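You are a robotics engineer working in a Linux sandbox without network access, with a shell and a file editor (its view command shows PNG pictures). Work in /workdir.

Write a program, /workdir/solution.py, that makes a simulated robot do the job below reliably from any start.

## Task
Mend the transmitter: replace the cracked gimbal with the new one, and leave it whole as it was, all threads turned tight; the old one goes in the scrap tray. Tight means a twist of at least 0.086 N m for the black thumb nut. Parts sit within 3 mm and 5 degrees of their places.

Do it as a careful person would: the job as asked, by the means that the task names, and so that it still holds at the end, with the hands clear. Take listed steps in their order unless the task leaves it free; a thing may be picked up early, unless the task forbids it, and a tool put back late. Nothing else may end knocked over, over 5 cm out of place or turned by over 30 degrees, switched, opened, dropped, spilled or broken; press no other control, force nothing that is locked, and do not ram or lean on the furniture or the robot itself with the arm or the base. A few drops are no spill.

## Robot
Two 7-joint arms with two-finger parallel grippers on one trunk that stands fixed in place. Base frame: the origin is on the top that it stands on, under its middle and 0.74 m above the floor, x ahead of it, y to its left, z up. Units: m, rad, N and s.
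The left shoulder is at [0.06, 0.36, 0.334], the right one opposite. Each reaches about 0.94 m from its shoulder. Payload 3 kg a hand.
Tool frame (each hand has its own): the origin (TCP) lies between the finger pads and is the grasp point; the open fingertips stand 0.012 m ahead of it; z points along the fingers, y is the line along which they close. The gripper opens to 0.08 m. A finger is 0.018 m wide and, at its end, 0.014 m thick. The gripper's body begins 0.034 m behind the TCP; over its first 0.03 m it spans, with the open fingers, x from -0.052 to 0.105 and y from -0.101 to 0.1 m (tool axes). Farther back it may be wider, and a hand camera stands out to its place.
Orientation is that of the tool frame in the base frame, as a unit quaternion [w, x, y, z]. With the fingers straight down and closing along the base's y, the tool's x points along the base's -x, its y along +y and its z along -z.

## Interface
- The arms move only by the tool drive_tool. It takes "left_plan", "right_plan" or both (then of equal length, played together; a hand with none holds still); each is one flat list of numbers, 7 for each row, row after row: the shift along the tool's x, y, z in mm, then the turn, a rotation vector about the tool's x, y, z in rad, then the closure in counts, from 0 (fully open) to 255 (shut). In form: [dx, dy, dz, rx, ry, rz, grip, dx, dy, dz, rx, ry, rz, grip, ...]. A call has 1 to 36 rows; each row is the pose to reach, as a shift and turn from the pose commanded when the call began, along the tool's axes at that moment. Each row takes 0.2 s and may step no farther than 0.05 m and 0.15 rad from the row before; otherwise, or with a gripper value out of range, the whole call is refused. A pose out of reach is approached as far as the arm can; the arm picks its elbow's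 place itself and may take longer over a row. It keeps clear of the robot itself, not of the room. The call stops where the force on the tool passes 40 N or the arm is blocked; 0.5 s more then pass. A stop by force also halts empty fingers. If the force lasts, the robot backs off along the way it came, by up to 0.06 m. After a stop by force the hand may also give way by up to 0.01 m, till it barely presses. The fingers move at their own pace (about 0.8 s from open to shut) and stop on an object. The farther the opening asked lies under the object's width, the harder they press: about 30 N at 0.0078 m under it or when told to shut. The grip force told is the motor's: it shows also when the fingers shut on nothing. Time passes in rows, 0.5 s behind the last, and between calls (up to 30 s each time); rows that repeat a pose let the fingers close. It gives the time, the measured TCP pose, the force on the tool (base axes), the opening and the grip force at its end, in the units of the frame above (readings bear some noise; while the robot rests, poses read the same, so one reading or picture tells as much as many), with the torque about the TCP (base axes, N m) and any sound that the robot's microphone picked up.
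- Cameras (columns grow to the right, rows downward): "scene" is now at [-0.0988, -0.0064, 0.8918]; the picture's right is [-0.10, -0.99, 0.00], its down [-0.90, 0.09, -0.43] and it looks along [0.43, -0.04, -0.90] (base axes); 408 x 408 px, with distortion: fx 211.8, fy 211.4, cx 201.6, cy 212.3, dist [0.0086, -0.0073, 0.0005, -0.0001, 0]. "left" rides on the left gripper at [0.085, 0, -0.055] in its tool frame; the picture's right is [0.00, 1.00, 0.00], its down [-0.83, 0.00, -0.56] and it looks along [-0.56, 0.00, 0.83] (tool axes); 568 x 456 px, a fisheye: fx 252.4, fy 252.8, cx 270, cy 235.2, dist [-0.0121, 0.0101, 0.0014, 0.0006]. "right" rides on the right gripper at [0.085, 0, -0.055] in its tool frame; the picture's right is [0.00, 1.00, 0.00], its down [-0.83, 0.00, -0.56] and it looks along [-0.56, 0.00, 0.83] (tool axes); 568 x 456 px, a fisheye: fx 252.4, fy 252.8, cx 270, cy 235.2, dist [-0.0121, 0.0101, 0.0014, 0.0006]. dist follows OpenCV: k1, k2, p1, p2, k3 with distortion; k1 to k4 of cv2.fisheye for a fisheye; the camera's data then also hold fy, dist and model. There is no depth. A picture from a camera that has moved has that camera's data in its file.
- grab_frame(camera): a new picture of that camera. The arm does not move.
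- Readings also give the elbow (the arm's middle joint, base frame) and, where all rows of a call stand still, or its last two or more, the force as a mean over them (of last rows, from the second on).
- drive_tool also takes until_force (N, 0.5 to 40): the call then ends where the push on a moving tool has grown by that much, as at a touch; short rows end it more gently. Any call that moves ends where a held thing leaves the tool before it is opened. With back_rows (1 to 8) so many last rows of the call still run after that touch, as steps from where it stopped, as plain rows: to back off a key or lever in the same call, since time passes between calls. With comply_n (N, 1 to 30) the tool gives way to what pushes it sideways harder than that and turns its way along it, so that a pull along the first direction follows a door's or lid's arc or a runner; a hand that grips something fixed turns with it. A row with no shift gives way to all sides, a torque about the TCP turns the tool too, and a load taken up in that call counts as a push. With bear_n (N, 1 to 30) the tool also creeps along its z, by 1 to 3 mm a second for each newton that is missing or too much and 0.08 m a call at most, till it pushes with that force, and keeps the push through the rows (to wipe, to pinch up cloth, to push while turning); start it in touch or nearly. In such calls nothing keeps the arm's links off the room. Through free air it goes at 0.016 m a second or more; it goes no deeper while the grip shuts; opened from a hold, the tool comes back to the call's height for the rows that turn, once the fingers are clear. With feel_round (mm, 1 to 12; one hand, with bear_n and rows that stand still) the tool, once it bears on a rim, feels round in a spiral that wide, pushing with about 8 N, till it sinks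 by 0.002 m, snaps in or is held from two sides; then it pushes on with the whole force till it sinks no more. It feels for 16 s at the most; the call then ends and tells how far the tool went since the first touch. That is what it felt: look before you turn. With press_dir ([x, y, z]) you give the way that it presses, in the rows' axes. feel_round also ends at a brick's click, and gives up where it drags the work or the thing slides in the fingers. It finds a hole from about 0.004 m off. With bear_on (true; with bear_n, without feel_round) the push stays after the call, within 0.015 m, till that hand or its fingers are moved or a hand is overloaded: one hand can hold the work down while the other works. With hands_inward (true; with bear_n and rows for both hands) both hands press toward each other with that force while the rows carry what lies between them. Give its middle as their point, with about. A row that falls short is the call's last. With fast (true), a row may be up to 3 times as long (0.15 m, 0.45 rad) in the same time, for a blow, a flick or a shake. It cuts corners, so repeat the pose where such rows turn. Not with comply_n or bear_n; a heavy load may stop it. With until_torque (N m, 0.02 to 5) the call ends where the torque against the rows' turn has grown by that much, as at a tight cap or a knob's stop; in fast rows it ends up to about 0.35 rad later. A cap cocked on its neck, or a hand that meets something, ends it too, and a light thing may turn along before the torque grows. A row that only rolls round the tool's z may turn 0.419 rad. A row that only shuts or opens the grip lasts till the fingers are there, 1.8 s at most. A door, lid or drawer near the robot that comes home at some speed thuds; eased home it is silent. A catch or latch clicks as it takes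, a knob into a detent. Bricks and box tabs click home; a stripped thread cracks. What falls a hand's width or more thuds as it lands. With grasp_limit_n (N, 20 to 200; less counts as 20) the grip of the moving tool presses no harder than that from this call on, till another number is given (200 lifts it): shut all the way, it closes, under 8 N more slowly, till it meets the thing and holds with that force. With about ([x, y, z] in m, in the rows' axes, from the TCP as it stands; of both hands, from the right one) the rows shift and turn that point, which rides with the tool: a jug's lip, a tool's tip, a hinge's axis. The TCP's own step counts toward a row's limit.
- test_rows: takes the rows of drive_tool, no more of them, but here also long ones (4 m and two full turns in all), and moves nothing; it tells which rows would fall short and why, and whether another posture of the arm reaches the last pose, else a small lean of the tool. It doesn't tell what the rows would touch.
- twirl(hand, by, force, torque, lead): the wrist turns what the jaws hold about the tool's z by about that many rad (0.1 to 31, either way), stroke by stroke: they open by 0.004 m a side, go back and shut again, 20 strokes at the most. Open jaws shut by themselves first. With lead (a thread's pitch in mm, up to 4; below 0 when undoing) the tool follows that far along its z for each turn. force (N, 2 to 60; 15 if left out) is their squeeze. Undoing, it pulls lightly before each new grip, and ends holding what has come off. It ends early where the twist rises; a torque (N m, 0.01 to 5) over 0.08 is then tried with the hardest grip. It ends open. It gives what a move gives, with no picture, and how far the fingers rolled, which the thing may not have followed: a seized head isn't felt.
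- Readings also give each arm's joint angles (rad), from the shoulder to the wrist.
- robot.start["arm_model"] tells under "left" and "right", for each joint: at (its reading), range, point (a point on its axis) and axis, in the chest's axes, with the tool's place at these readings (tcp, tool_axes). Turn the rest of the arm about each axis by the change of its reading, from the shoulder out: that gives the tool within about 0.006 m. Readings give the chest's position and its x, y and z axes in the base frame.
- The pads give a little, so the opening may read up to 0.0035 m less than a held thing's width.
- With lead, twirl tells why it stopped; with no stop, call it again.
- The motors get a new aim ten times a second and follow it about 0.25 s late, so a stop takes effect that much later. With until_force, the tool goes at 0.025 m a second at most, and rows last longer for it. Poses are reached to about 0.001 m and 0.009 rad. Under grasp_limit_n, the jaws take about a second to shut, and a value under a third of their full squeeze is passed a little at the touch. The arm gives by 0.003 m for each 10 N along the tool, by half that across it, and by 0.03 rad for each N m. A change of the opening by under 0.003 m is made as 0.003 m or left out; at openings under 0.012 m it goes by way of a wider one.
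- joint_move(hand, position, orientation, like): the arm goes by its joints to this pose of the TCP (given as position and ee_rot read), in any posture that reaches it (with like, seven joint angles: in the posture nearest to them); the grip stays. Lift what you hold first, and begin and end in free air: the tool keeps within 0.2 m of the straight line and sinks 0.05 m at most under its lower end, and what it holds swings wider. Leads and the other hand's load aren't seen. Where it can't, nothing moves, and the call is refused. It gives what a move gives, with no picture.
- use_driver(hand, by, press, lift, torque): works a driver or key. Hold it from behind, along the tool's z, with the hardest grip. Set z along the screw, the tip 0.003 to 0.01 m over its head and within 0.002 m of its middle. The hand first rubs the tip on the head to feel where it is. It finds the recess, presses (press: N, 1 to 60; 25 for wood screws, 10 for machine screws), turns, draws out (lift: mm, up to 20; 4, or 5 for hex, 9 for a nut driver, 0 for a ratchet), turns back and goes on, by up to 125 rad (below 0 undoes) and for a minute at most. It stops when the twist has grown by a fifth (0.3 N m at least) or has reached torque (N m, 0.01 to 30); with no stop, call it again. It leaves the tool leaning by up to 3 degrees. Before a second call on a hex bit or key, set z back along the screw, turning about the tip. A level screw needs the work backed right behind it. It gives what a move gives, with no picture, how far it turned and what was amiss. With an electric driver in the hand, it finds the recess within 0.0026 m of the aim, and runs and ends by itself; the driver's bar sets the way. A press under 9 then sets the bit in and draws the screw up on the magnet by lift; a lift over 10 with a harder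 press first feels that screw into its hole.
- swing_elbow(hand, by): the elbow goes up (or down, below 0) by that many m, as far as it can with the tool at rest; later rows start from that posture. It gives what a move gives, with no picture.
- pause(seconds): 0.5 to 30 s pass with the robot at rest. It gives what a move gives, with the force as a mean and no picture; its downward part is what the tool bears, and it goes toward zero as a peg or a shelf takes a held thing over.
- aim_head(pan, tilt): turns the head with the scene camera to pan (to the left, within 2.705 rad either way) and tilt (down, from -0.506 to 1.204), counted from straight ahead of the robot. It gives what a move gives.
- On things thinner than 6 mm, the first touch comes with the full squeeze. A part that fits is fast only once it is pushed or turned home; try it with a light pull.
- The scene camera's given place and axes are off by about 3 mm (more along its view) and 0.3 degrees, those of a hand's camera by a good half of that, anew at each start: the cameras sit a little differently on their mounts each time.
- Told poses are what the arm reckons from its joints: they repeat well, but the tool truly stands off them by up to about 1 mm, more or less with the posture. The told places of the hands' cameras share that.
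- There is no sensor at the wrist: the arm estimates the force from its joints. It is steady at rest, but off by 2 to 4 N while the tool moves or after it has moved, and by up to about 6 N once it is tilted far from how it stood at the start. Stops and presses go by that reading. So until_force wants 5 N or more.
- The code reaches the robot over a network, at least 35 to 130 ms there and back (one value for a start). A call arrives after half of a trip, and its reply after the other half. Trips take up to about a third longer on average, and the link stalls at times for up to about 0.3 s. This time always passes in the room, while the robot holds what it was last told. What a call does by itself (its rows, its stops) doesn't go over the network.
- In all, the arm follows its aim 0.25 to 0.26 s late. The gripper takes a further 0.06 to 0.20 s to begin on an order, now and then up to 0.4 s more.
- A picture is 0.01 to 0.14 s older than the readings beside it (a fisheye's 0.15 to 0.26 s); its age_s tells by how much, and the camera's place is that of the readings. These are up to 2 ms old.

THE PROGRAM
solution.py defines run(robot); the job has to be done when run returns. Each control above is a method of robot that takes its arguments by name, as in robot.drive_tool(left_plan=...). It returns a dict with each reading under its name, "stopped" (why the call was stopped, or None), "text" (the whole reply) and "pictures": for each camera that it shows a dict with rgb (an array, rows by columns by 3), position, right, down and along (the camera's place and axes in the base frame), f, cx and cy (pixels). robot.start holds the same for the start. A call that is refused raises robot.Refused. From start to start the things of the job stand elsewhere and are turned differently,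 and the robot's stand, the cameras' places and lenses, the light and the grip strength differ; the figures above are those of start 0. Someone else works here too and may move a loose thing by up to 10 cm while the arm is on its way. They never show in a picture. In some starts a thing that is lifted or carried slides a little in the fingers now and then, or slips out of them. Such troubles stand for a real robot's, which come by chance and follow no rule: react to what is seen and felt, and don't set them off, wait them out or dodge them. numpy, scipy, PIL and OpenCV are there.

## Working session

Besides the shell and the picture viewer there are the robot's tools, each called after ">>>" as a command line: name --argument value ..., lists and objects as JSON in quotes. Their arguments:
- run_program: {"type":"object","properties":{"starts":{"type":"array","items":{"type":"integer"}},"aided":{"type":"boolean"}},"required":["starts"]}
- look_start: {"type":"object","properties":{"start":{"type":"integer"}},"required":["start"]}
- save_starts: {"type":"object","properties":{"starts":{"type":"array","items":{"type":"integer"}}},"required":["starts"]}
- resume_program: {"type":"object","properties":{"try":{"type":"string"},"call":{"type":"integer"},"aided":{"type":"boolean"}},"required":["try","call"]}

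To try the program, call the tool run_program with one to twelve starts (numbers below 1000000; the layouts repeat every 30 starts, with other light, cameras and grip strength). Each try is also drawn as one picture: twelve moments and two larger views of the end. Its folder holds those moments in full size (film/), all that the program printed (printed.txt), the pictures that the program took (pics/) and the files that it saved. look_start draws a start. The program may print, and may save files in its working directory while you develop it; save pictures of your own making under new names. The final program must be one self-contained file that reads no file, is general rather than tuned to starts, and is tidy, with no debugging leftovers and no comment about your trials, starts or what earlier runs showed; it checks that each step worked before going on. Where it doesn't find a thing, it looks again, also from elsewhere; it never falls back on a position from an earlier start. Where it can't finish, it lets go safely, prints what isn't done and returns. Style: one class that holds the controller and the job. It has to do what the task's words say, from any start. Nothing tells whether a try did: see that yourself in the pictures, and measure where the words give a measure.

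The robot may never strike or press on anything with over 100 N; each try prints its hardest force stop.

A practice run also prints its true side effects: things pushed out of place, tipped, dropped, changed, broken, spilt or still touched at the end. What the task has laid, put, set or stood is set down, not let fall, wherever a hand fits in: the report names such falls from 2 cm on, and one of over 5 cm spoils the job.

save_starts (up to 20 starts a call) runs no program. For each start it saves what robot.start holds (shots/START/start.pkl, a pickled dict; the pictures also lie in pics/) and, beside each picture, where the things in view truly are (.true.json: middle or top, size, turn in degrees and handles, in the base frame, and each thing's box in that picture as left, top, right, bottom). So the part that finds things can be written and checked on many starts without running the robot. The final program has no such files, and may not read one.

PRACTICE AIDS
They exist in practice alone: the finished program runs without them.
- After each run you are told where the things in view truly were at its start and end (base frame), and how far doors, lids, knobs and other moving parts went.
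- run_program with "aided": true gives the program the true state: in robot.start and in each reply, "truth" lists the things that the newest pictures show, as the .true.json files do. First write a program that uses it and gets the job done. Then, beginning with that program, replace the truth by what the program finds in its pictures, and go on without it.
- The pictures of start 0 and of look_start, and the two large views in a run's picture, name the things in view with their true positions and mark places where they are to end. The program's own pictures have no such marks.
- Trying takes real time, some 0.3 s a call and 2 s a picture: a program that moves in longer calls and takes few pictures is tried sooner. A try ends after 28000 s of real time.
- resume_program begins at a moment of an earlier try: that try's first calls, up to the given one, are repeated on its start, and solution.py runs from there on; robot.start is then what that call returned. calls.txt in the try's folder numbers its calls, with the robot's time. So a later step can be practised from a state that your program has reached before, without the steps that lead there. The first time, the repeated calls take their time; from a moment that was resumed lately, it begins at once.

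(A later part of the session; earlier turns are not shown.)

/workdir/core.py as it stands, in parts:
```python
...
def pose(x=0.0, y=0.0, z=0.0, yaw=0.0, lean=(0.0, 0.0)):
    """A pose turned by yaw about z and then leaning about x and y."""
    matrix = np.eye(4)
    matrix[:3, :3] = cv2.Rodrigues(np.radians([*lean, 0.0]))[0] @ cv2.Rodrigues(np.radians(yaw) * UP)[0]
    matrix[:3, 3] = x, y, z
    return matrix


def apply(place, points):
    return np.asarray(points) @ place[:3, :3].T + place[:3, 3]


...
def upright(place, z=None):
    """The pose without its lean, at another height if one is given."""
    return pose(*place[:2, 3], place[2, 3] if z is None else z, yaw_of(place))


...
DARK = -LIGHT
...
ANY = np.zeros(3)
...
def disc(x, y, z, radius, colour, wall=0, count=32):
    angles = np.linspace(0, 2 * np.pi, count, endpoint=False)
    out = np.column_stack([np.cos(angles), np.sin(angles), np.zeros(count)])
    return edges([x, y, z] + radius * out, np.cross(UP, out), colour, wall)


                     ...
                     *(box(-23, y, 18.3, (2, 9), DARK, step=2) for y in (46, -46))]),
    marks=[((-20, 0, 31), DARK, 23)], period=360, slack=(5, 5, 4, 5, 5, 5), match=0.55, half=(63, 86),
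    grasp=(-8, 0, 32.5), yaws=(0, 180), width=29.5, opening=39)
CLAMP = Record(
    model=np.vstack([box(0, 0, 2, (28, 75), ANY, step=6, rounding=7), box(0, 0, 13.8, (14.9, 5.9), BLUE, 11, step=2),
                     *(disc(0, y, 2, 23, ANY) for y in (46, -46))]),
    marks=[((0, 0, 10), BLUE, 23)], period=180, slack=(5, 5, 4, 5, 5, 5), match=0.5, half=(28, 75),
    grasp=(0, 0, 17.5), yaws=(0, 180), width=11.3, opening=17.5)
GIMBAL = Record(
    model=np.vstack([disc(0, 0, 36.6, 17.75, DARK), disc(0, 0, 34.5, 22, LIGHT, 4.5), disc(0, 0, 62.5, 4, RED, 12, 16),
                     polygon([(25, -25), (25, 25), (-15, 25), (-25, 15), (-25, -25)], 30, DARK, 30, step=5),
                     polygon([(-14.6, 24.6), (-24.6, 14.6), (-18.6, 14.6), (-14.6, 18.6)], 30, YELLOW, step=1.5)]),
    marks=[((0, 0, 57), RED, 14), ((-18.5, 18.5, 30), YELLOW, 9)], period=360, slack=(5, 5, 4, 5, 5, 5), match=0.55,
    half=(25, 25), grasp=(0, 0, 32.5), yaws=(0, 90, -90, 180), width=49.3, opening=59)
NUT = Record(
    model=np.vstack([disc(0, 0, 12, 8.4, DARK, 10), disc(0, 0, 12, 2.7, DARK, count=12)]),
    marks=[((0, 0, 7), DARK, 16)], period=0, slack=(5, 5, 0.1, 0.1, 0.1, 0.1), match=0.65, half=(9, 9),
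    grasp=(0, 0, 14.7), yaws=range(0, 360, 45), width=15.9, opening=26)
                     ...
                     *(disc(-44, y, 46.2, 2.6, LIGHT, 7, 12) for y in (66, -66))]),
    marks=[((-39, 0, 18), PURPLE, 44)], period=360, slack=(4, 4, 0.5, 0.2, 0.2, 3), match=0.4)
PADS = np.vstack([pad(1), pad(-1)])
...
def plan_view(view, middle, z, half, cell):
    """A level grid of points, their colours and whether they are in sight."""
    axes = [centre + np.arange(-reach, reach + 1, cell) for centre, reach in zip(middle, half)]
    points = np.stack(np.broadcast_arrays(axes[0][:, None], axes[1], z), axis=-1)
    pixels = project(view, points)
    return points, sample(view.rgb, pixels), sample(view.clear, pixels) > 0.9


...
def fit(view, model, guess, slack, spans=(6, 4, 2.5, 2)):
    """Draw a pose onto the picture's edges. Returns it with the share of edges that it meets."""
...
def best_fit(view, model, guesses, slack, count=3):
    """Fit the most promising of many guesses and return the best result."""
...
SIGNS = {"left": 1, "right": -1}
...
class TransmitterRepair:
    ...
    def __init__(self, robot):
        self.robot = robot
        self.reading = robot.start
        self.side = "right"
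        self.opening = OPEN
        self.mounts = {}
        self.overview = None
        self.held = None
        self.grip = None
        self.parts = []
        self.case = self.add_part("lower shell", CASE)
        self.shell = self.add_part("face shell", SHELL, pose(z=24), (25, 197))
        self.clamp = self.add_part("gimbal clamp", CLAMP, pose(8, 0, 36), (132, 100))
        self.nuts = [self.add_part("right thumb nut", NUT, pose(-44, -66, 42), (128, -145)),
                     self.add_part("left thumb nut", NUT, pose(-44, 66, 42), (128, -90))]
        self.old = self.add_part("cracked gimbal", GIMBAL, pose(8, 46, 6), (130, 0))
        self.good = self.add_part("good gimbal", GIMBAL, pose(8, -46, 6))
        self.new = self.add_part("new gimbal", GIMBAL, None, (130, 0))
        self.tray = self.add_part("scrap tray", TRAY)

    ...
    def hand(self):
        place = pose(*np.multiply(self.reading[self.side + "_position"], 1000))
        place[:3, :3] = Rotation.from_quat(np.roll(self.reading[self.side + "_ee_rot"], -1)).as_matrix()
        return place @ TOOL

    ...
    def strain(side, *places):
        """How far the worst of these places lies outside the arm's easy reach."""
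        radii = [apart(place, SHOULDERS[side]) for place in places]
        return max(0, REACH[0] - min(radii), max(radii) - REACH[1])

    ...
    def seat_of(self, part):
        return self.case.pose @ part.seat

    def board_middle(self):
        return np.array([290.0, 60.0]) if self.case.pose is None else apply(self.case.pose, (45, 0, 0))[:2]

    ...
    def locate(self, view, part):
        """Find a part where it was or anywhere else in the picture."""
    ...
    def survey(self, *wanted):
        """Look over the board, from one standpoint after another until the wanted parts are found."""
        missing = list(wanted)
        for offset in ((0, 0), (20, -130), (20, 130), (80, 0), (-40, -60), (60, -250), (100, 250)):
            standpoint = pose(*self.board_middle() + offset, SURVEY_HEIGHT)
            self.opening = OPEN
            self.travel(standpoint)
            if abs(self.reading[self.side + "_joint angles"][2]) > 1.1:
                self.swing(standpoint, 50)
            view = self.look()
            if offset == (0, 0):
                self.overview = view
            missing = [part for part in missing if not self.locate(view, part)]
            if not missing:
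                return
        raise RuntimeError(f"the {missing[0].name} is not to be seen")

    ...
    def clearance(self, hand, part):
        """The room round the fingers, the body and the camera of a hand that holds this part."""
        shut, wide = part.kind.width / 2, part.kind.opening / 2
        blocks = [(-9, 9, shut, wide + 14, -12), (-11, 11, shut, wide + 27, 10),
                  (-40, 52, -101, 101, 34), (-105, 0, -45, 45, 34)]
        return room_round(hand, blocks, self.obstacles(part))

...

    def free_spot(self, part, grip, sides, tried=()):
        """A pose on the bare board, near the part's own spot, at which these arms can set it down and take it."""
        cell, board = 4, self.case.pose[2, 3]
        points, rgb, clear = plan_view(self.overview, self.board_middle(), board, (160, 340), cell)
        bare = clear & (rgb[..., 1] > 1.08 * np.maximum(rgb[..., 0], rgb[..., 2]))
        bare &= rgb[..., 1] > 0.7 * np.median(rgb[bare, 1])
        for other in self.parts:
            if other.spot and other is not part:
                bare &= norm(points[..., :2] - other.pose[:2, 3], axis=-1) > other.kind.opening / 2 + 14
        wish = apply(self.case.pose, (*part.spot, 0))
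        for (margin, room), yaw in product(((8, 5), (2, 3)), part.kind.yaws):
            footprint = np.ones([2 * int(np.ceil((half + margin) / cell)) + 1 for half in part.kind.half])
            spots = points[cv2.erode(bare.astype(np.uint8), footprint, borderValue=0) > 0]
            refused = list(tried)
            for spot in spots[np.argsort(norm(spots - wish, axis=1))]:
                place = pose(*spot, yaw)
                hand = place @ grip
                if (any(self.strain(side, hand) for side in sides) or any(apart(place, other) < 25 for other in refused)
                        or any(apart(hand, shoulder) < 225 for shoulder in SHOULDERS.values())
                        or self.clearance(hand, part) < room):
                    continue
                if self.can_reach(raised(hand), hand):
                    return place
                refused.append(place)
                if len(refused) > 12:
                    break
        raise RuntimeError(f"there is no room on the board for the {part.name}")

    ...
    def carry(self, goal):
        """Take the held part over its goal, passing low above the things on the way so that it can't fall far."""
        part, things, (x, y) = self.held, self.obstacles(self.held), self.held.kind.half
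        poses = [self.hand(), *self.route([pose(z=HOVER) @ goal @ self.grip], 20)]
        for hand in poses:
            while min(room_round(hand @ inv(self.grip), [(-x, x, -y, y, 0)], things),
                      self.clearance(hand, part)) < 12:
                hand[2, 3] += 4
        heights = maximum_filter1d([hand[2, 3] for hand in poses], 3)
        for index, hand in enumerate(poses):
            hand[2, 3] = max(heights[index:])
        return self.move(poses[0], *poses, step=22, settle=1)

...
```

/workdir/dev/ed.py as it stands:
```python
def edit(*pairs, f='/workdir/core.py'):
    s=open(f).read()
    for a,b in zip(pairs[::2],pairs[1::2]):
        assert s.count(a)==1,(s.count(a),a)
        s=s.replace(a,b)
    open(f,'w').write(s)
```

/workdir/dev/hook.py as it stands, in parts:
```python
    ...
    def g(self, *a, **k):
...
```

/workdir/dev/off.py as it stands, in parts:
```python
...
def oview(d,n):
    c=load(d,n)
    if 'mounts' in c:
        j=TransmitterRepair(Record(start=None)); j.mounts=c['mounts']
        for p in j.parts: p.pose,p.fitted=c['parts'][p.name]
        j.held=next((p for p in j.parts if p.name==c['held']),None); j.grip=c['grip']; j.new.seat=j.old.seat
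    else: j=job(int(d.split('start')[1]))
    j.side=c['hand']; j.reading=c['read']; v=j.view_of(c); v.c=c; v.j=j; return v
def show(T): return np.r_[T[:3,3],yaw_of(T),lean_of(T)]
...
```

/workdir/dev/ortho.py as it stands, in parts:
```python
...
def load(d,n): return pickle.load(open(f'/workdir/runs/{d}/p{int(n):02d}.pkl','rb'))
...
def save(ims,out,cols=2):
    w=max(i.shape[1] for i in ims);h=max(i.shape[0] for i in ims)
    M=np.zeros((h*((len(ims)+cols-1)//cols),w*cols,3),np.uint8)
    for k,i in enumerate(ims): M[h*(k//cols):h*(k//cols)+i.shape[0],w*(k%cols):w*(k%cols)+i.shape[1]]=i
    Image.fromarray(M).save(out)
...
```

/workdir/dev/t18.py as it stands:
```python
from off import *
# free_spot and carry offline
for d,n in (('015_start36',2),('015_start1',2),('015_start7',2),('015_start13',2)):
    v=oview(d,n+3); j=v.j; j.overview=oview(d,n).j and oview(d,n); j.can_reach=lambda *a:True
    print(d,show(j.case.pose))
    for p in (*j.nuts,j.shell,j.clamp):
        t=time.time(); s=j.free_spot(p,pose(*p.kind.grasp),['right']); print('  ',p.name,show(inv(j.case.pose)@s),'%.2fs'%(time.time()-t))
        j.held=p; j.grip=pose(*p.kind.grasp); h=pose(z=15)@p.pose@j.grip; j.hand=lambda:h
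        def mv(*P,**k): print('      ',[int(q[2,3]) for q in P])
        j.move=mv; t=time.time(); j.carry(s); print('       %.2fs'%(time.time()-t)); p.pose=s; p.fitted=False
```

```bash
cd /workdir/dev && cat > e1.py <<'EOF'
from ed import edit
edit('disc(0, 0, 12, 8.4, DARK, 10)','disc(0, 0, 12, 8.4, ANY, 10)')
EOF
python3 e1.py; cat > t23.py <<'EOF'
from off import *
import re,glob
rng=np.random.default_rng(0); R={}
for d in sorted(glob.glob('../runs/017_*'))[::2]:
    pic=0
    for l in open(d+'/log.txt'):
        m=re.search(r'PIC (\d+)',l)
        if m: pic=int(m.group(1))
        m=re.search(r'track ([a-z ]+) True q ([\d.]+) \[([^\[\]]*)\]',l)
        if m:
            v=oview(d.split('/')[-1],pic); j=v.j; p=next(p for p in j.parts if p.name==m.group(1)); a=np.array(m.group(3).split(),float); T=pose(*a[:4],a[4:])
            for k in range(3):
                r=rng.uniform(7,45); w=rng.uniform(0,6.3); p.pose=pose(r*np.cos(w),r*np.sin(w))@T; kind=p.kind
                nearby = [pose(x, y) @ p.pose for x, y in product(np.linspace(-4.5, 4.5, 7), repeat=2)]
                P,q = max(fit(v, kind.model, p.pose, kind.slack), best_fit(v, kind.model, nearby, kind.slack, 1), key=lambda result: result[1])
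                if norm((P-T)[:3,3])>5: R.setdefault(p.name,[]).append((round(q,2),int(r),int(norm((P-T)[:3,3])),int(v.eye[2,3])))
for k,r in R.items(): print(k,len(r),[tuple(map(float,x)) for x in sorted(r)[::-1][:7]])
EOF
python3 t23.py; grep -h "track scrap tray True q 0.[56]" ../runs/01[3-7]*/log.txt | cut -c1-150
```

```text
face shell 244 [(0.8, 16.0, 7.0, 334.0), (0.54, 14.0, 15.0, 141.0), (0.53, 13.0, 5.0, 334.0), (0.52, 11.0, 7.0, 142.0), (0.52, 11.0, 6.0, 335.0), (0.52, 9.0, 5.0, 153.0), (0.51, 13.0, 5.0, 150.0)]
scrap tray 71 [(0.63, 22.0, 10.0, 333.0), (0.55, 27.0, 11.0, 335.0), (0.5, 34.0, 14.0, 333.0), (0.5, 19.0, 15.0, 335.0), (0.49, 20.0, 16.0, 334.0), (0.48, 14.0, 16.0, 334.0), (0.46, 22.0, 13.0, 338.0)]
new gimbal 110 [(0.29, 14.0, 9.0, 334.0), (0.28, 13.0, 11.0, 338.0), (0.26, 17.0, 15.0, 338.0), (0.26, 17.0, 14.0, 175.0), (0.26, 15.0, 9.0, 334.0), (0.25, 18.0, 9.0, 335.0), (0.25, 16.0, 14.0, 335.0)]
right thumb nut 60 [(1.0, 28.0, 37.0, 180.0), (0.34, 43.0, 44.0, 108.0), (0.33, 26.0, 22.0, 108.0), (0.32, 25.0, 20.0, 180.0), (0.31, 31.0, 26.0, 179.0), (0.29, 15.0, 11.0, 179.0), (0.28, 44.0, 47.0, 111.0)]
left thumb nut 63 [(0.27, 41.0, 41.0, 179.0), (0.27, 14.0, 6.0, 179.0), (0.26, 23.0, 22.0, 108.0), (0.26, 18.0, 10.0, 179.0), (0.26, 14.0, 15.0, 107.0), (0.25, 35.0, 41.0, 107.0), (0.24, 13.0, 6.0, 179.0)]
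lower shell 134 [(0.39, 16.0, 22.0, 334.0), (0.36, 19.0, 22.0, 180.0), (0.36, 14.0, 15.0, 338.0), (0.36, 13.0, 22.0, 335.0), (0.35, 16.0, 15.0, 334.0), (0.34, 28.0, 21.0, 179.0), (0.34, 13.0, 14.0, 334.0)]
gimbal clamp 94 [(0.55, 11.0, 8.0, 176.0), (0.5, 14.0, 8.0, 175.0), (0.49, 12.0, 5.0, 186.0), (0.45, 11.0, 6.0, 150.0), (0.44, 21.0, 17.0, 335.0), (0.44, 11.0, 6.0, 178.0), (0.41, 18.0, 16.0, 338.0)]
cracked gimbal 44 [(0.33, 12.0, 11.0, 334.0), (0.26, 12.0, 15.0, 183.0), (0.21, 26.0, 24.0, 130.0), (0.21, 25.0, 25.0, 180.0), (0.2, 32.0, 32.0, 183.0), (0.2, 16.0, 10.0, 184.0), (0.2, 12.0, 12.0, 335.0)]
 348.6        track scrap tray True q 0.68 [ 286.4 -208.9   10.8    0.1    0.2    0.1] ERR [0.4 1.  0.8] yaw 0.1 tilt 0
 348.6        track scrap tray True q 0.68 [ 286.3 -208.9   10.7    0.1    0.2    0.1] ERR [0.3 1.  0.7] yaw 0.1 tilt 0
 129.5          track scrap tray True q 0.55 [ 285.2 -208.6   10.2   -0.2   -0.     0. ] ERR [-0.8  1.4  0.2] yaw -0.2 tilt 0
 127.1          track scrap tray True q 0.63 [ 287.8 -200.3   10.9   -0.2    0.1    0. ] ERR [1.8 9.7 0.9] yaw -0.2 tilt 0
 127.4          track scrap tray True q 0.61 [ 336.2 -153.3   10.7   -0.1    0.1   -0. ] ERR [0.2 6.7 0.7] yaw -0.1 tilt 0
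```

```bash
cd /workdir/dev && cat > e1.py <<'EOF'
from ed import edit
edit('slack=(5, 5, 4, 5, 5, 5), match=0.55, half=(63, 86)','slack=(5, 5, 4, 5, 5, 5), match=0.6, half=(63, 86)',
'match=0.5, half=(28, 75)','match=0.55, half=(28, 75)',
'''slack=(5, 5, 4, 5, 5, 5), match=0.55,
    half=(25, 25)''','''slack=(5, 5, 4, 5, 5, 5), match=0.5,
    half=(25, 25)''',
'slack=(4, 4, 0.5, 0.2, 0.2, 3), match=0.4)','slack=(4, 4, 0.5, 0.2, 0.2, 3), match=0.4, half=(63, 86))',
'self.overview = None','self.overviews = []',
'self.overview = view','self.overviews.append(view)',
'''    def free_spot(self, part, grip, sides, tried=()):
        """A pose on the bare board, near the part's own spot, at which these arms can set it down and take it."""
        cell, board = 4, self.case.pose[2, 3]
        points, rgb, clear = plan_view(self.overview, self.board_middle(), board, (160, 340), cell)
        bare = clear & (rgb[..., 1] > 1.08 * np.maximum(rgb[..., 0], rgb[..., 2]))
        bare &= rgb[..., 1] > 0.7 * np.median(rgb[bare, 1])
        for other in self.parts:
            if other.spot and other is not part:
                bare &= norm(points[..., :2] - other.pose[:2, 3], axis=-1) > other.kind.opening / 2 + 14
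        wish = apply(self.case.pose, (*part.spot, 0))
''','''    def bare_board(self, part, cell):
        """A grid of points, and at which of them the green board has been seen and no other part is now."""
        bare = False
        for view in self.overviews:
            points, rgb, clear = plan_view(view, self.board_middle(), self.case.pose[2, 3], (160, 340), cell)
            green = clear & (rgb[..., 1] > 1.08 * np.maximum(rgb[..., 0], rgb[..., 2]))
            bare |= green & (rgb[..., 1] > 0.7 * np.median(rgb[green, 1]))
        for other in self.parts:
            if other is not part:
                local = apply(inv(upright(other.pose)), points)[..., :2]
                fingers = other.kind.opening / 2 + 14 if other.spot else 0
                bare &= (abs(local) > other.kind.half).any(axis=-1) & (norm(local, axis=-1) > fingers)
        return points, bare

    def free_spot(self, part, grip, sides, tried=()):
        """A pose on the bare board, near the part's own spot, at which these arms can set it down and take it."""
        cell, wish = 4, apply(self.case.pose, (*part.spot, 0))
        points, bare = self.bare_board(part, cell)
''',
'''            hand[2, 3] = max(heights[index:])
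''','''            hand[2, 3] = min(max(heights[:index + 1]), max(heights[index:]))
''')
edit('j.overview=oview(d,n).j and oview(d,n)','j.overviews=[oview(d,n)]',f='t18.py')
EOF
python3 e1.py; python3 t18.py | head -26; cat > t24.py <<'EOF'
from off import *
d='017_start15'; v=oview(d,27); j=v.j; j.overviews=[oview(d,2),v]; j.can_reach=lambda *a:True
print(j.locate(v,j.clamp), show(j.clamp.pose), show(j.free_spot(j.clamp,pose(*CLAMP.grasp),['right'])))
print(show(j.free_spot(j.new,pose(*GIMBAL.grasp),SIGNS)))
for p in (j.new,j.clamp,j.shell,*j.nuts):
    if p is j.new: j.old.pose=j.tray.pose
    j.held=p; j.grip=pose(*p.kind.grasp,90*(p is j.new)); h=pose(z=15)@p.pose@j.grip; j.hand=lambda:h; s=j.seat_of(p)@pose(z=5*(p.kind is NUT))
    def mv(*P,**k): print('      ',int(h[2,3]),[int(q[2,3]) for q in P])
    j.move=mv; j.carry(s); p.pose=s
EOF
python3 t24.py
```

```text
015_start36 [219.2  29.4  10.6   0.2   0.    0. ]
   right thumb nut [ 128.6 -144.2    0.    -0.2    0.     0. ] 0.02s
       [86, 86, 102, 102, 102, 81, 81, 77, 73, 53, 49, 45]
       0.03s
   left thumb nut [128.8 -88.2   0.   -0.2   0.    0. ] 0.02s
       [86, 86, 103, 108, 108, 108, 104, 93, 93, 90, 82, 60, 60, 60]
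       0.06s
   face shell [ 81.5 195.9   0.   -0.2   0.    0. ] 0.01s
       [126, 126, 126, 126, 126, 126, 126, 127, 127, 127, 125, 95, 81]
       0.06s
   gimbal clamp [133.1  27.8   0.   -0.2   0.    0. ] 0.01s
       [111, 111, 111, 110, 109, 80, 67, 66, 57]
       0.02s
015_start1 [219.4  29.5  10.   -0.    0.    0. ]
   right thumb nut [ 129.1 -144.     0.     0.     0.     0. ] 0.01s
       [85, 85, 101, 101, 101, 81, 81, 77, 73, 53, 48, 44]
       0.02s
   left thumb nut [129.1 -92.    0.    0.    0.    0. ] 0.01s
       [85, 85, 102, 103, 104, 104, 104, 93, 93, 89, 82, 60, 60, 60]
       0.04s
   face shell [ 28.9 196.    0.    0.    0.    0. ] 0.01s
       [125, 125, 125, 126, 126, 126, 126, 126, 125, 125, 103, 80]
       0.08s
   gimbal clamp [128.9 120.    0.    0.    0.    0. ] 0.02s
       [110, 110, 110, 110, 110, 106, 82, 67, 67, 59, 59]
       0.03s
True [384.6 164.6   8.3   1.7   0.7   0.1] [397.2 199.3   9.5   0.    0.    0. ]
[333.2 -52.7   9.5   0.    0.    0. ]
       55 [55, 55, 72, 97, 114, 122, 123, 124, 124, 124, 121, 94, 75]
       57 [57, 57, 66, 67, 79, 104, 109, 110, 111, 111]
       79 [79, 79, 102, 124, 124, 125, 125, 125, 125, 125, 126, 126]
       52 [52, 52, 52, 54, 70, 75, 80, 81, 101, 101, 101, 87]
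       59 [59, 59, 59, 59, 79, 87, 91, 91, 103, 103, 103, 103, 99, 87]Traceback (most recent call last):
  File "/workdir/dev/t18.py", line 7, in <module>
    t=time.time(); s=j.free_spot(p,pose(*p.kind.grasp),['right']); print('  ',p.name,show(inv(j.case.pose)@s),'%.2fs'%(time.time()-t))
                     ~~~~~~~~~~~^^^^^^^^^^^^^^^^^^^^^^^^^^^^^^^^^
  File "/workdir/core.py", line 623, in free_spot
    raise RuntimeError(f"there is no room on the board for the {part.name}")
RuntimeError: there is no room on the board for the gimbal clamp
```

```bash
cd /workdir/dev && cat > t25.py <<'EOF'
from off import *
import glob
ims=[]; seen=set()
for d in sorted(glob.glob('../runs/01[3-7]_*'),reverse=True):
    d=d.split('/')[-1]; s=int(d.split('start')[1])%30
    if s in seen: continue
    seen.add(s)
    try: v=oview(d,5)
    except Exception: continue
    j=v.j; j.overviews=[oview(d,2),oview(d,4)]; j.can_reach=lambda *a:True; out=[]
    for p in (*j.nuts,j.shell,j.clamp,j.new):
        pts,b=j.bare_board(p,4)
        if p is j.clamp: im=cv2.resize(np.dstack([b*255]*3).astype(np.uint8)[::-1,::-1],None,fx=2,fy=2,interpolation=0); cv2.putText(im,d,(0,12),0,0.45,(255,255,0)); ims.append(im)
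        try: T=j.free_spot(p,pose(*p.kind.grasp),SIGNS if p is j.new else ['right']); p.pose=T; p.fitted=False; out.append('(%d %d %d)'%tuple(show(inv(j.case.pose)@T)[[0,1,3]]))
        except RuntimeError: out.append('NONE')
    print(d,j.case.pose[:2,3].round(),*out)
save(ims[:12],'o.png',3)
EOF
python3 t25.py
```

```text
017_start4 [269.  29.] (128 -144 0) (128 -88 0) (25 196 0) (129 119 0) (64 -136 0)
017_start36 [219.  30.] (128 -144 0) (128 -88 0) (81 195 0) (133 27 0) (64 -136 0)
017_start18 [270.  80.] (128 -144 0) (128 -88 0) (25 196 0) (129 119 0) (64 -136 0)
017_start17 [269.  80.] (129 -143 0) (129 -91 0) (24 195 0) (128 120 0) (65 -139 0)
017_start16 [270. 130.] (128 -144 0) (128 -88 0) (25 196 0) (129 119 0) (64 -136 0)
017_start15 [269.  79.] (128 -144 0) (128 -88 0) (25 196 0) (129 119 0) (64 -136 0)
017_start14 [270.  79.] (128 -144 0) (128 -88 0) (25 196 0) (129 119 0) (64 -136 0)
017_start13 [219. 130.] (128 -144 0) (128 -88 0) (73 195 0) (133 27 0) (64 -140 89)
017_start12 [270.  79.] (129 -143 0) (129 -91 0) (24 195 0) (128 120 0) (65 -135 0)
017_start11 [270.  80.] (129 -143 0) (129 -91 0) (24 195 0) (128 120 0) (65 -139 0)
016_start21 [271.  79.] (129 -143 0) (129 -91 0) (24 195 0) (124 120 0) (65 -139 0)
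016_start20 [270.  79.] (129 -143 0) (129 -91 0) (24 195 0) (128 120 0) (65 -135 0)
015_start9 [270.  29.] (129 -143 0) (129 -91 0) (24 195 0) (128 120 0) (65 -135 0)
015_start7 [269. -21.] (128 -144 0) (128 -88 0) (25 196 0) (125 119 0) (64 -136 0)
015_start35 [270. -20.] (128 -144 0) (128 -88 0) (25 196 0) (129 119 0) (64 -140 0)
015_start24 [270.  30.] (129 -143 0) (129 -91 0) (24 195 0) (128 120 0) (65 -135 0)
015_start22 [270.  80.] (128 -144 0) (128 -88 0) (25 196 0) (129 119 0) (64 -136 0)
015_start19 [220.  29.] (128 -144 0) (128 -88 0) (29 196 0) (129 119 0) (64 -136 0)
015_start10 [270. 130.] (128 -144 0) (128 -88 0) (25 196 0) (129 119 0) (64 -136 0)
015_start1 [219.  29.] (129 -143 0) (129 -91 0) (28 195 0) (128 120 0) (65 -135 0)
014_start8 [269.  81.] (129 -143 0) (129 -91 0) (12 199 0) (128 120 0) (65 -135 0)
014_start28 [271. 179.] (128 -144 0) (128 -88 0) (25 196 0) (129 119 0) (64 -136 0)
013_start3 [271. 130.] (128 -144 0) (128 -88 0) (25 196 0) (129 119 0) (64 -136 0)
013_start0 [220.  30.] (129 -143 0) (129 -91 0) (28 195 0) (128 120 0) (65 -135 0)
```

View /workdir/dev/o.png

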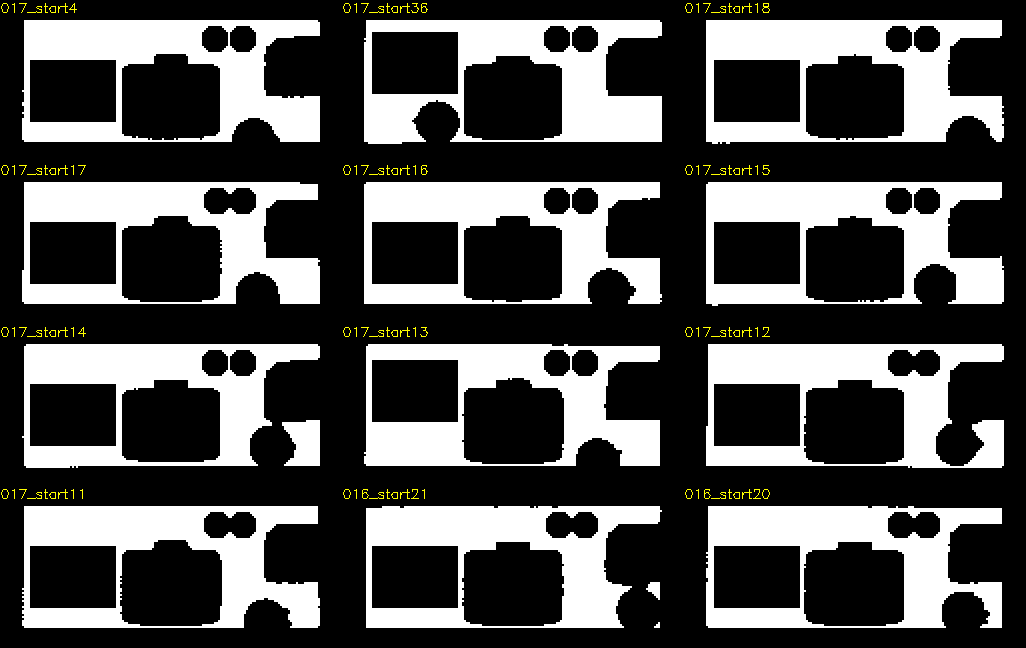

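```bash
cd /workdir/dev && cat > e1.py <<'EOF'
from ed import edit
edit('''product(((8, 5), (2, 3)), part.kind.yaws):
            footprint = np.ones([2 * int(np.ceil((half + margin) / cell)) + 1 for half in part.kind.half])
            spots = points[cv2.erode(bare.astype(np.uint8), footprint, borderValue=0) > 0]
''','''product(((8, 5), (2, 3), (-2, 1)), (0, 90, -90, 180)):
            footprint = np.ones([2 * int(np.ceil((half + margin) / cell)) + 1 for half in part.kind.half])
            spots = points[cv2.erode(bare.astype(np.uint8), np.rot90(footprint, yaw // 90), borderValue=0) > 0]
''')
EOF
python3 e1.py; python3 t25.py | grep -v "196 0) (129 119\|195 0) (128 120"; python3 t18.py | grep -A8 start7 | grep -v "^      "; python3 - <<'EOF'
import json,glob
for s in range(30):
    T={}
    for f in glob.glob(f'/workdir/shots/{s}/pics/*.true.json'):
        for t in json.load(open(f))['things']:
            if 'centre' in t: T[t['name']]=t
    c=T['white face shell']['centre']; g=T.get('new gimbal')
    print(s,[int(x*1000) for x in c[:2]],g and [round((a-b)*1000) for a,b in zip(g['centre'][:2],c)],g and g['tilt'],end=' | ')
EOF
```

```text
017_start36 [219.  30.] (128 -144 0) (128 -88 0) (81 195 0) (16 -135 89) (128 0 0)
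017_start13 [219. 130.] (128 -144 0) (128 -88 0) (61 187 89) (133 43 0) (64 -140 89)
017_start12 [270.  79.] (129 -143 0) (129 -91 0) (24 195 90) (132 52 0) (65 -135 0)
017_start11 [270.  80.] (129 -143 0) (129 -91 0) (24 195 90) (132 52 0) (65 -139 0)
016_start21 [271.  79.] (129 -143 0) (129 -91 0) (24 195 90) (17 -140 90) (124 72 0)
016_start20 [270.  79.] (129 -143 0) (129 -91 0) (24 195 90) (17 -136 90) (128 72 0)
015_start7 [269. -21.] (128 -144 0) (128 -88 0) (25 196 0) (125 119 0) (64 -136 0)
015_start35 [270. -20.] (128 -144 0) (128 -88 0) (25 196 89) (133 51 0) (64 -140 0)
015_start24 [270.  30.] (129 -143 0) (129 -91 0) (24 195 90) (132 52 0) (65 -135 0)
014_start8 [269.  81.] (129 -143 0) (129 -91 0) (12 199 0) (128 120 0) (65 -135 0)
015_start7 [269.1 -20.7  10.5   0.1   0.    0. ]
   right thumb nut [ 128.8 -144.1    0.    -0.1    0.     0. ] 0.02s
   left thumb nut [128.9 -88.1   0.   -0.1   0.    0. ] 0.02s
   face shell [ 25.3 196.    0.   89.9   0.    0. ] 0.02s
0 [220, 30] [-42, -158] 0 | 1 [220, 30] [-65, -216] 0 | 2 [270, 80] [-51, -250] 0 | 3 [270, 130] [-89, -199] 16 | 4 [270, 30] [-73, -165] 0 | 5 [270, -20] [-95, -202] 15 | 6 [220, 30] [-38, 149] 0 | 7 [270, -20] [-91, -178] 20 | 8 [270, 80] [-54, -257] 0 | 9 [270, 30] [-94, -214] 14 | 10 [270, 130] [-98, -200] 16 | 11 [270, 80] [-62, -188] 0 | 12 [270, 80] [-33, -201] 0 | 13 [220, 130] [-65, -168] 0 | 14 [270, 80] [-39, -196] 0 | 15 [270, 80] [-42, -158] 0 | 16 [270, 130] [-50, -190] 0 | 17 [270, 80] [-58, -170] 0 | 18 [270, 80] [-69, -222] 0 | 19 [220, 30] [-69, -221] 0 | 20 [270, 80] [-46, -213] 0 | 21 [270, 80] [-41, -247] 0 | 22 [270, 80] [-94, -180] 14 | 23 [270, 130] [-70, -165] 0 | 24 [270, 30] [-53, -213] 0 | 25 [270, 80] [-46, -204] 0 | 26 [270, 80] [-65, -182] 0 | 27 [270, 80] [-55, -238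] 0 | 28 [270, 180] [-46, -214] 0 | 29 [270, 180] [-63, -253] 0 | 
```

```bash
cd /workdir/dev && cat > e1.py <<'EOF'
from ed import edit
edit('for (margin, room), yaw in product(((8, 5), (2, 3), (-2, 1)), (0, 90, -90, 180)):','for yaw, (margin, room) in product((0, 90, -90, 180), ((8, 5), (2, 3))):')
EOF
python3 e1.py; python3 t25.py | grep -v "196 0) (129 119\|195 0) (128 120"; cat > t26.py <<'EOF'
from off import *
ims=[]
for d in ('015_start7','015_start35','017_start12'):
  for n in (2,4):
    v=oview(d,5); j=v.j; o=oview(d,n); j.overviews=[o]
    pts,b=j.bare_board(j.shell,2); _,rgb,c=plan_view(o,j.board_middle(),10,(160,340),2)
    ims+=[rgb.astype(np.uint8)[::-1,::-1],np.dstack([b*255]*3).astype(np.uint8)[::-1,::-1]]
save(ims,'o.png',4)
EOF
python3 t26.py
```

```text
017_start36 [219.  30.] (128 -144 0) (128 -88 0) (81 195 0) (133 27 0) (64 -136 0)
017_start13 [219. 130.] (128 -144 0) (128 -88 0) (73 195 0) (133 27 0) (72 -132 0)
016_start21 [271.  79.] (129 -143 0) (129 -91 0) (24 195 0) (124 120 0) (65 -139 0)
015_start7 [269. -21.] (128 -144 0) (128 -88 0) (25 196 0) (125 119 0) (64 -136 0)
014_start8 [269.  81.] (129 -143 0) (129 -91 0) (12 199 0) (128 120 0) (65 -135 0)
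```

View /workdir/dev/o.png

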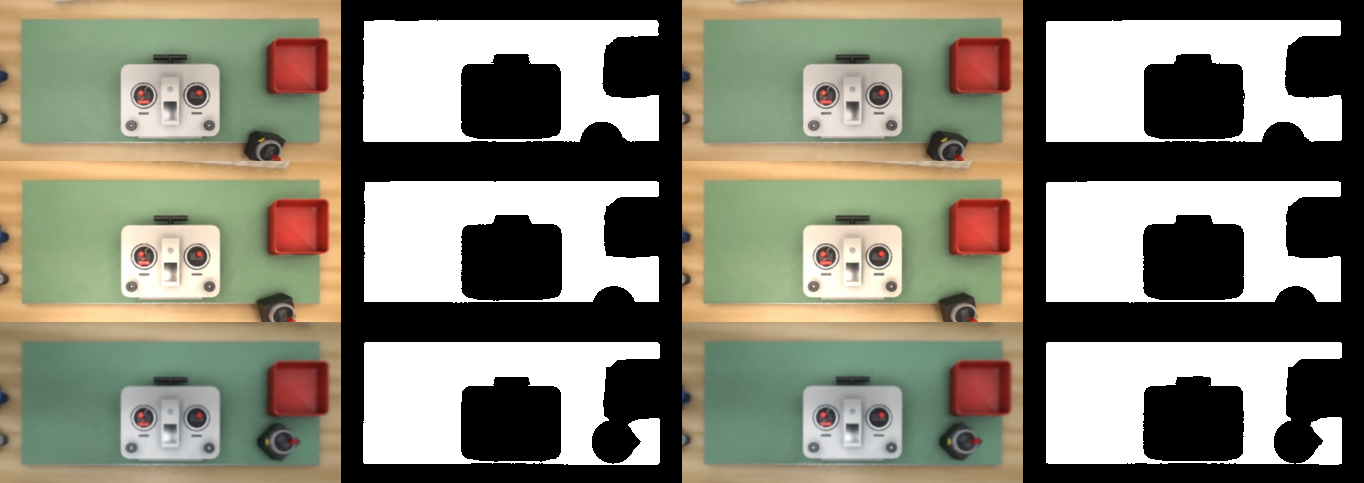

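```bash
cd /workdir/dev && python3 t18.py | grep -A8 start7 | grep -v "^      "; cat > t27.py <<'EOF'
from off import *
import glob
seen=set(); R=[]
for d in sorted(glob.glob('../runs/01[3-7]_*'),reverse=True):
    d=d.split('/')[-1]; s=int(d.split('start')[1])
    if s in seen: continue
    seen.add(s); j=oview(d,5).j; o=oview(d,2)
    _,rgb,c=plan_view(o,j.board_middle()+(20,200),10,(60,80),4); _,w,_=plan_view(o,j.board_middle()+(145,0),10,(8,200),4); rgb=rgb.reshape(-1,3); w=w.reshape(-1,3)
    R.append([s,np.median(rgb[:,1]/rgb[:,[0,2]].max(1)),np.median(rgb[:,1]/rgb[:,[0,2]].mean(1)),np.median(w[:,1]/w[:,[0,2]].max(1)),np.median(w[:,1]/w[:,[0,2]].mean(1))])
R=np.array(R); np.set_printoptions(precision=2); print(R.min(0),R.max(0))
EOF
python3 t27.py
```

```text
015_start7 [269.1 -20.7  10.5   0.1   0.    0. ]
   right thumb nut [ 128.8 -144.1    0.    -0.1    0.     0. ] 0.01s
   left thumb nut [128.9 -88.1   0.   -0.1   0.    0. ] 0.01s
   face shell [ 25.3 196.    0.   -0.1   0.    0. ] 0.01s
[0.   1.18 1.23 0.8  1.01] [36.    1.29  1.3   0.9   1.07]Traceback (most recent call last):
  File "/workdir/dev/t18.py", line 7, in <module>
    t=time.time(); s=j.free_spot(p,pose(*p.kind.grasp),['right']); print('  ',p.name,show(inv(j.case.pose)@s),'%.2fs'%(time.time()-t))
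                     ~~~~~~~~~~~^^^^^^^^^^^^^^^^^^^^^^^^^^^^^^^^^
  File "/workdir/core.py", line 623, in free_spot
    raise RuntimeError(f"there is no room on the board for the {part.name}")
RuntimeError: there is no room on the board for the gimbal clamp
```

```bash
cd /workdir/dev && cat > t28.py <<'EOF'
from off import *
d='015_start7'; v=oview(d,5); j=v.j; j.overviews=[oview(d,2)]; j.can_reach=lambda *a:True
for p in (*j.nuts,j.shell): p.pose=j.free_spot(p,pose(*p.kind.grasp),['right']); p.fitted=False
pts,b=j.bare_board(j.clamp,4); L=apply(inv(j.case.pose),pts)
for y in (0,60,120,180,240):
    k=np.argmin(abs(L[0,:,1]-y)); xs=L[:,k,0][b[:,k]]; print(y,xs[xs>50].min(),xs.max(),(xs>50).sum())
fp=np.ones((41,17)); s=pts[cv2.erode(b.astype(np.uint8),fp,borderValue=0)>0]
print(len(s),[(round(j.clearance(pose(*q,y)@pose(*CLAMP.grasp),j.clamp),1),j.strain('right',pose(*q))) for q in s[::4] for y in (90,-90)])
EOF
python3 t28.py | sed 's/np.float64//g'
```

```text
0 100.9999192631937 164.99982699255793 17
60 81.10183253741786 165.1017114322084 22
120 89.20370544323885 165.20359587185885 20
180 89.30558988288936 165.30548031150937 20
240 89.40747432253983 165.40736475115983 20
0 []
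```

```bash
cd /workdir/dev && cat >> t28.py <<'EOF'
print(show(j.free_spot(j.clamp,pose(*CLAMP.grasp),['right'])))
EOF
python3 t28.py | tail -1; cat t18.py; python3 t18.py 2>&1 | tail -22
```

```text
[394.1  99.3  10.5   0.    0.    0. ]
from off import *
# free_spot and carry offline
for d,n in (('015_start36',2),('015_start1',2),('015_start7',2),('015_start13',2)):
    v=oview(d,n+3); j=v.j; j.overviews=[oview(d,n)]; j.can_reach=lambda *a:True
    print(d,show(j.case.pose))
    for p in (*j.nuts,j.shell,j.clamp):
        t=time.time(); s=j.free_spot(p,pose(*p.kind.grasp),['right']); print('  ',p.name,show(inv(j.case.pose)@s),'%.2fs'%(time.time()-t))
        j.held=p; j.grip=pose(*p.kind.grasp); h=pose(z=15)@p.pose@j.grip; j.hand=lambda:h
        def mv(*P,**k): print('      ',[int(q[2,3]) for q in P])
        j.move=mv; t=time.time(); j.carry(s); print('       %.2fs'%(time.time()-t)); p.pose=s; p.fitted=False
       [125, 125, 125, 127, 127, 127, 126, 126, 125, 125, 103, 81]
       0.08s
   gimbal clamp [125.2 119.9   0.   -0.1   0.    0. ] 0.01s
       [111, 111, 111, 111, 111, 107, 83, 67, 67, 63, 59]
       0.04s
015_start13 [219.  130.3  10.4  -0.    0.    0. ]
   right thumb nut [ 129.1 -144.     0.     0.     0.     0. ] 0.01s
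       [86, 86, 101, 101, 101, 81, 81, 77, 73, 53, 49, 45]
       0.02s
   left thumb nut [129.1 -92.    0.    0.    0.    0. ] 0.01s
       [86, 86, 103, 103, 104, 104, 104, 93, 93, 90, 82, 60, 60, 60]
       0.04s
   face shell [ 72.9 196.    0.    0.    0.    0. ] 0.02s
       [125, 125, 125, 125, 125, 125, 125, 127, 127, 127, 125, 95, 81]
       0.07s
Traceback (most recent call last):
  File "/workdir/dev/t18.py", line 7, in <module>
    t=time.time(); s=j.free_spot(p,pose(*p.kind.grasp),['right']); print('  ',p.name,show(inv(j.case.pose)@s),'%.2fs'%(time.time()-t))
                     ~~~~~~~~~~~^^^^^^^^^^^^^^^^^^^^^^^^^^^^^^^^^
  File "/workdir/core.py", line 623, in free_spot
    raise RuntimeError(f"there is no room on the board for the {part.name}")
RuntimeError: there is no room on the board for the gimbal clamp
```

```bash
cd /workdir/dev && sed -i 's/cell, wish = 4, apply/cell, wish = 2, apply/' ../core.py && python3 t18.py | grep -v "^      " && python3 t25.py | head -12
```

```text
015_start36 [219.2  29.4  10.6   0.2   0.    0. ]
   right thumb nut [ 128.6 -144.2    0.    -0.2    0.     0. ] 0.05s
   left thumb nut [128.8 -90.2   0.   -0.2   0.    0. ] 0.05s
   face shell [ 79.5 195.9   0.   -0.2   0.    0. ] 0.05s
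   gimbal clamp [131.1  29.8   0.   -0.2   0.    0. ] 0.06s
015_start1 [219.4  29.5  10.   -0.    0.    0. ]
   right thumb nut [ 127.1 -146.     0.     0.     0.     0. ] 0.03s
   left thumb nut [127. -90.   0.   0.   0.   0.] 0.04s
   face shell [ 28.9 196.    0.    0.    0.    0. ] 0.05s
   gimbal clamp [128.9 118.    0.    0.    0.    0. ] 0.05s
015_start7 [269.1 -20.7  10.5   0.1   0.    0. ]
   right thumb nut [ 128.8 -144.1    0.    -0.1    0.     0. ] 0.05s
   left thumb nut [128.8 -90.1   0.   -0.1   0.    0. ] 0.05s
   face shell [ 25.3 196.    0.   -0.1   0.    0. ] 0.05s
   gimbal clamp [127.2 119.9   0.   -0.1   0.    0. ] 0.06s
015_start13 [219.  130.3  10.4  -0.    0.    0. ]
   right thumb nut [ 127.1 -146.     0.     0.     0.     0. ] 0.05s
   left thumb nut [127. -90.   0.   0.   0.   0.] 0.04s
   face shell [ 72.9 198.    0.    0.    0.    0. ] 0.05s
   gimbal clamp [133.  32.   0.   0.   0.   0.] 0.04s
017_start4 [269.  29.] (128 -144 0) (128 -90 0) (25 196 0) (129 117 0) (66 -134 0)
017_start36 [219.  30.] (128 -144 0) (128 -90 0) (79 195 0) (131 29 0) (66 -134 0)
017_start18 [270.  80.] (128 -144 0) (128 -90 0) (25 196 0) (129 119 0) (66 -134 0)
017_start17 [269.  80.] (127 -145 0) (127 -89 0) (24 197 0) (128 118 0) (65 -135 0)
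017_start16 [270. 130.] (128 -144 0) (128 -90 0) (25 196 0) (129 117 0) (66 -134 0)
017_start15 [269.  79.] (128 -144 0) (128 -90 0) (25 196 0) (129 117 0) (66 -134 0)
017_start14 [270.  79.] (128 -144 0) (128 -90 0) (25 196 0) (129 117 0) (130 0 0)
017_start13 [219. 130.] (128 -144 0) (128 -90 0) (73 195 0) (131 29 0) (66 -136 0)
017_start12 [270.  79.] (127 -145 0) (127 -89 0) (24 197 0) (128 118 0) (130 0 0)
017_start11 [270.  80.] (127 -145 0) (127 -89 0) (24 197 0) (128 118 0) (65 -135 0)
016_start21 [271.  79.] (127 -145 0) (127 -89 0) (24 197 0) (126 118 0) (65 -135 0)
016_start20 [270.  79.] (127 -145 0) (127 -89 0) (24 197 0) (128 118 0) (130 8 0)
```

```bash
cd /workdir/dev && cat > t29.py <<'EOF'
import pickle,glob
for d in sorted(glob.glob('../runs/0*')):
    out=[]
    for f in sorted(glob.glob(d+'/p*.pkl')):
        c=pickle.load(open(f,'rb'))
        for t in c.get('truth') or []:
            if t.get('tilt',0)>25 and ('gimbal' in t['name'] or 'black' in t['name'] or 'shell' in t['name']): out.append((f[-7:-4],t['name'],t['centre'],t['yaw'],t['tilt'],round(c['position'][2],2)))
    if out: print(d,len(out),out[:3],out[-1])
EOF
python3 t29.py; du -sh ../runs; df -h /workdir | tail -1
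```

```text
../runs/006_start2 8 [('p03', 'black thumb nut', [0.346, -0.012, 0.016], 170.0, 180, np.float64(0.12)), ('p04', 'black thumb nut', [0.346, -0.012, 0.016], 170.0, 180, np.float64(0.12)), ('p05', 'black thumb nut', [0.346, -0.012, 0.016], 170.0, 180, np.float64(0.12))] ('p10', 'black thumb nut', [0.346, -0.012, 0.016], 170.0, 180, np.float64(0.11))
../runs/014_start1 15 [('p07', 'black thumb nut', [0.223, -0.119, 0.018], -180.0, 90, np.float64(0.19)), ('p08', 'black thumb nut', [0.223, -0.119, 0.018], -180.0, 90, np.float64(0.33)), ('p09', 'black thumb nut', [0.223, -0.119, 0.018], -180.0, 90, np.float64(0.34))] ('p21', 'black thumb nut', [0.223, -0.119, 0.018], -180.0, 90, np.float64(0.18))
../runs/014_start10 7 [('p07', 'black thumb nut', [0.269, 0.009, 0.018], -177.0, 90, np.float64(0.09)), ('p08', 'black thumb nut', [0.269, 0.009, 0.018], -177.0, 90, np.float64(0.33)), ('p09', 'black thumb nut', [0.269, 0.009, 0.018], -177.0, 90, np.float64(0.34))] ('p13', 'black thumb nut', [0.269, 0.009, 0.018], -177.0, 90, np.float64(0.34))
../runs/014_start13 19 [('p07', 'black thumb nut', [0.243, -0.014, 0.018], -74.0, 90, np.float64(0.33)), ('p08', 'black thumb nut', [0.243, -0.014, 0.018], -74.0, 90, np.float64(0.34)), ('p09', 'black thumb nut', [0.243, -0.014, 0.018], -74.0, 90, np.float64(0.34))] ('p25', 'black thumb nut', [0.243, -0.014, 0.018], -74.0, 90, np.float64(0.34))
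../runs/014_start22 15 [('p07', 'black thumb nut', [0.279, -0.026, 0.016], 111.0, 180, np.float64(0.17)), ('p08', 'black thumb nut', [0.279, -0.026, 0.016], 111.0, 180, np.float64(0.34)), ('p09', 'black thumb nut', [0.279, -0.026, 0.016], 111.0, 180, np.float64(0.33))] ('p21', 'black thumb nut', [0.279, -0.026, 0.016], 111.0, 180, np.float64(0.18))
../runs/014_start24 7 [('p07', 'black thumb nut', [0.276, -0.026, 0.061], -173.0, 90, np.float64(0.11)), ('p08', 'black thumb nut', [0.276, -0.026, 0.061], -173.0, 90, np.float64(0.34)), ('p09', 'black thumb nut', [0.276, -0.026, 0.061], -173.0, 90, np.float64(0.34))] ('p13', 'black thumb nut', [0.276, -0.026, 0.061], -173.0, 90, np.float64(0.34))
../runs/014_start35 2 [('p12', 'black thumb nut', [0.291, 0.091, 0.018], -1.0, 90, np.float64(0.13)), ('p13', 'black thumb nut', [0.291, 0.091, 0.018], -1.0, 90, np.float64(0.34))] ('p13', 'black thumb nut', [0.291, 0.091, 0.018], -1.0, 90, np.float64(0.34))
../runs/014_start36 5 [('p07', 'black thumb nut', [0.227, -0.117, 0.018], 78.0, 90, np.float64(0.12)), ('p08', 'black thumb nut', [0.227, -0.117, 0.018], 78.0, 90, np.float64(0.34)), ('p09', 'black thumb nut', [0.227, -0.117, 0.018], 78.0, 90, np.float64(0.33))] ('p11', 'black thumb nut', [0.227, -0.117, 0.018], 78.0, 90, np.float64(0.34))
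2.9G	../runs
/dev/vda        252G  4.4G   77G   6% /
```

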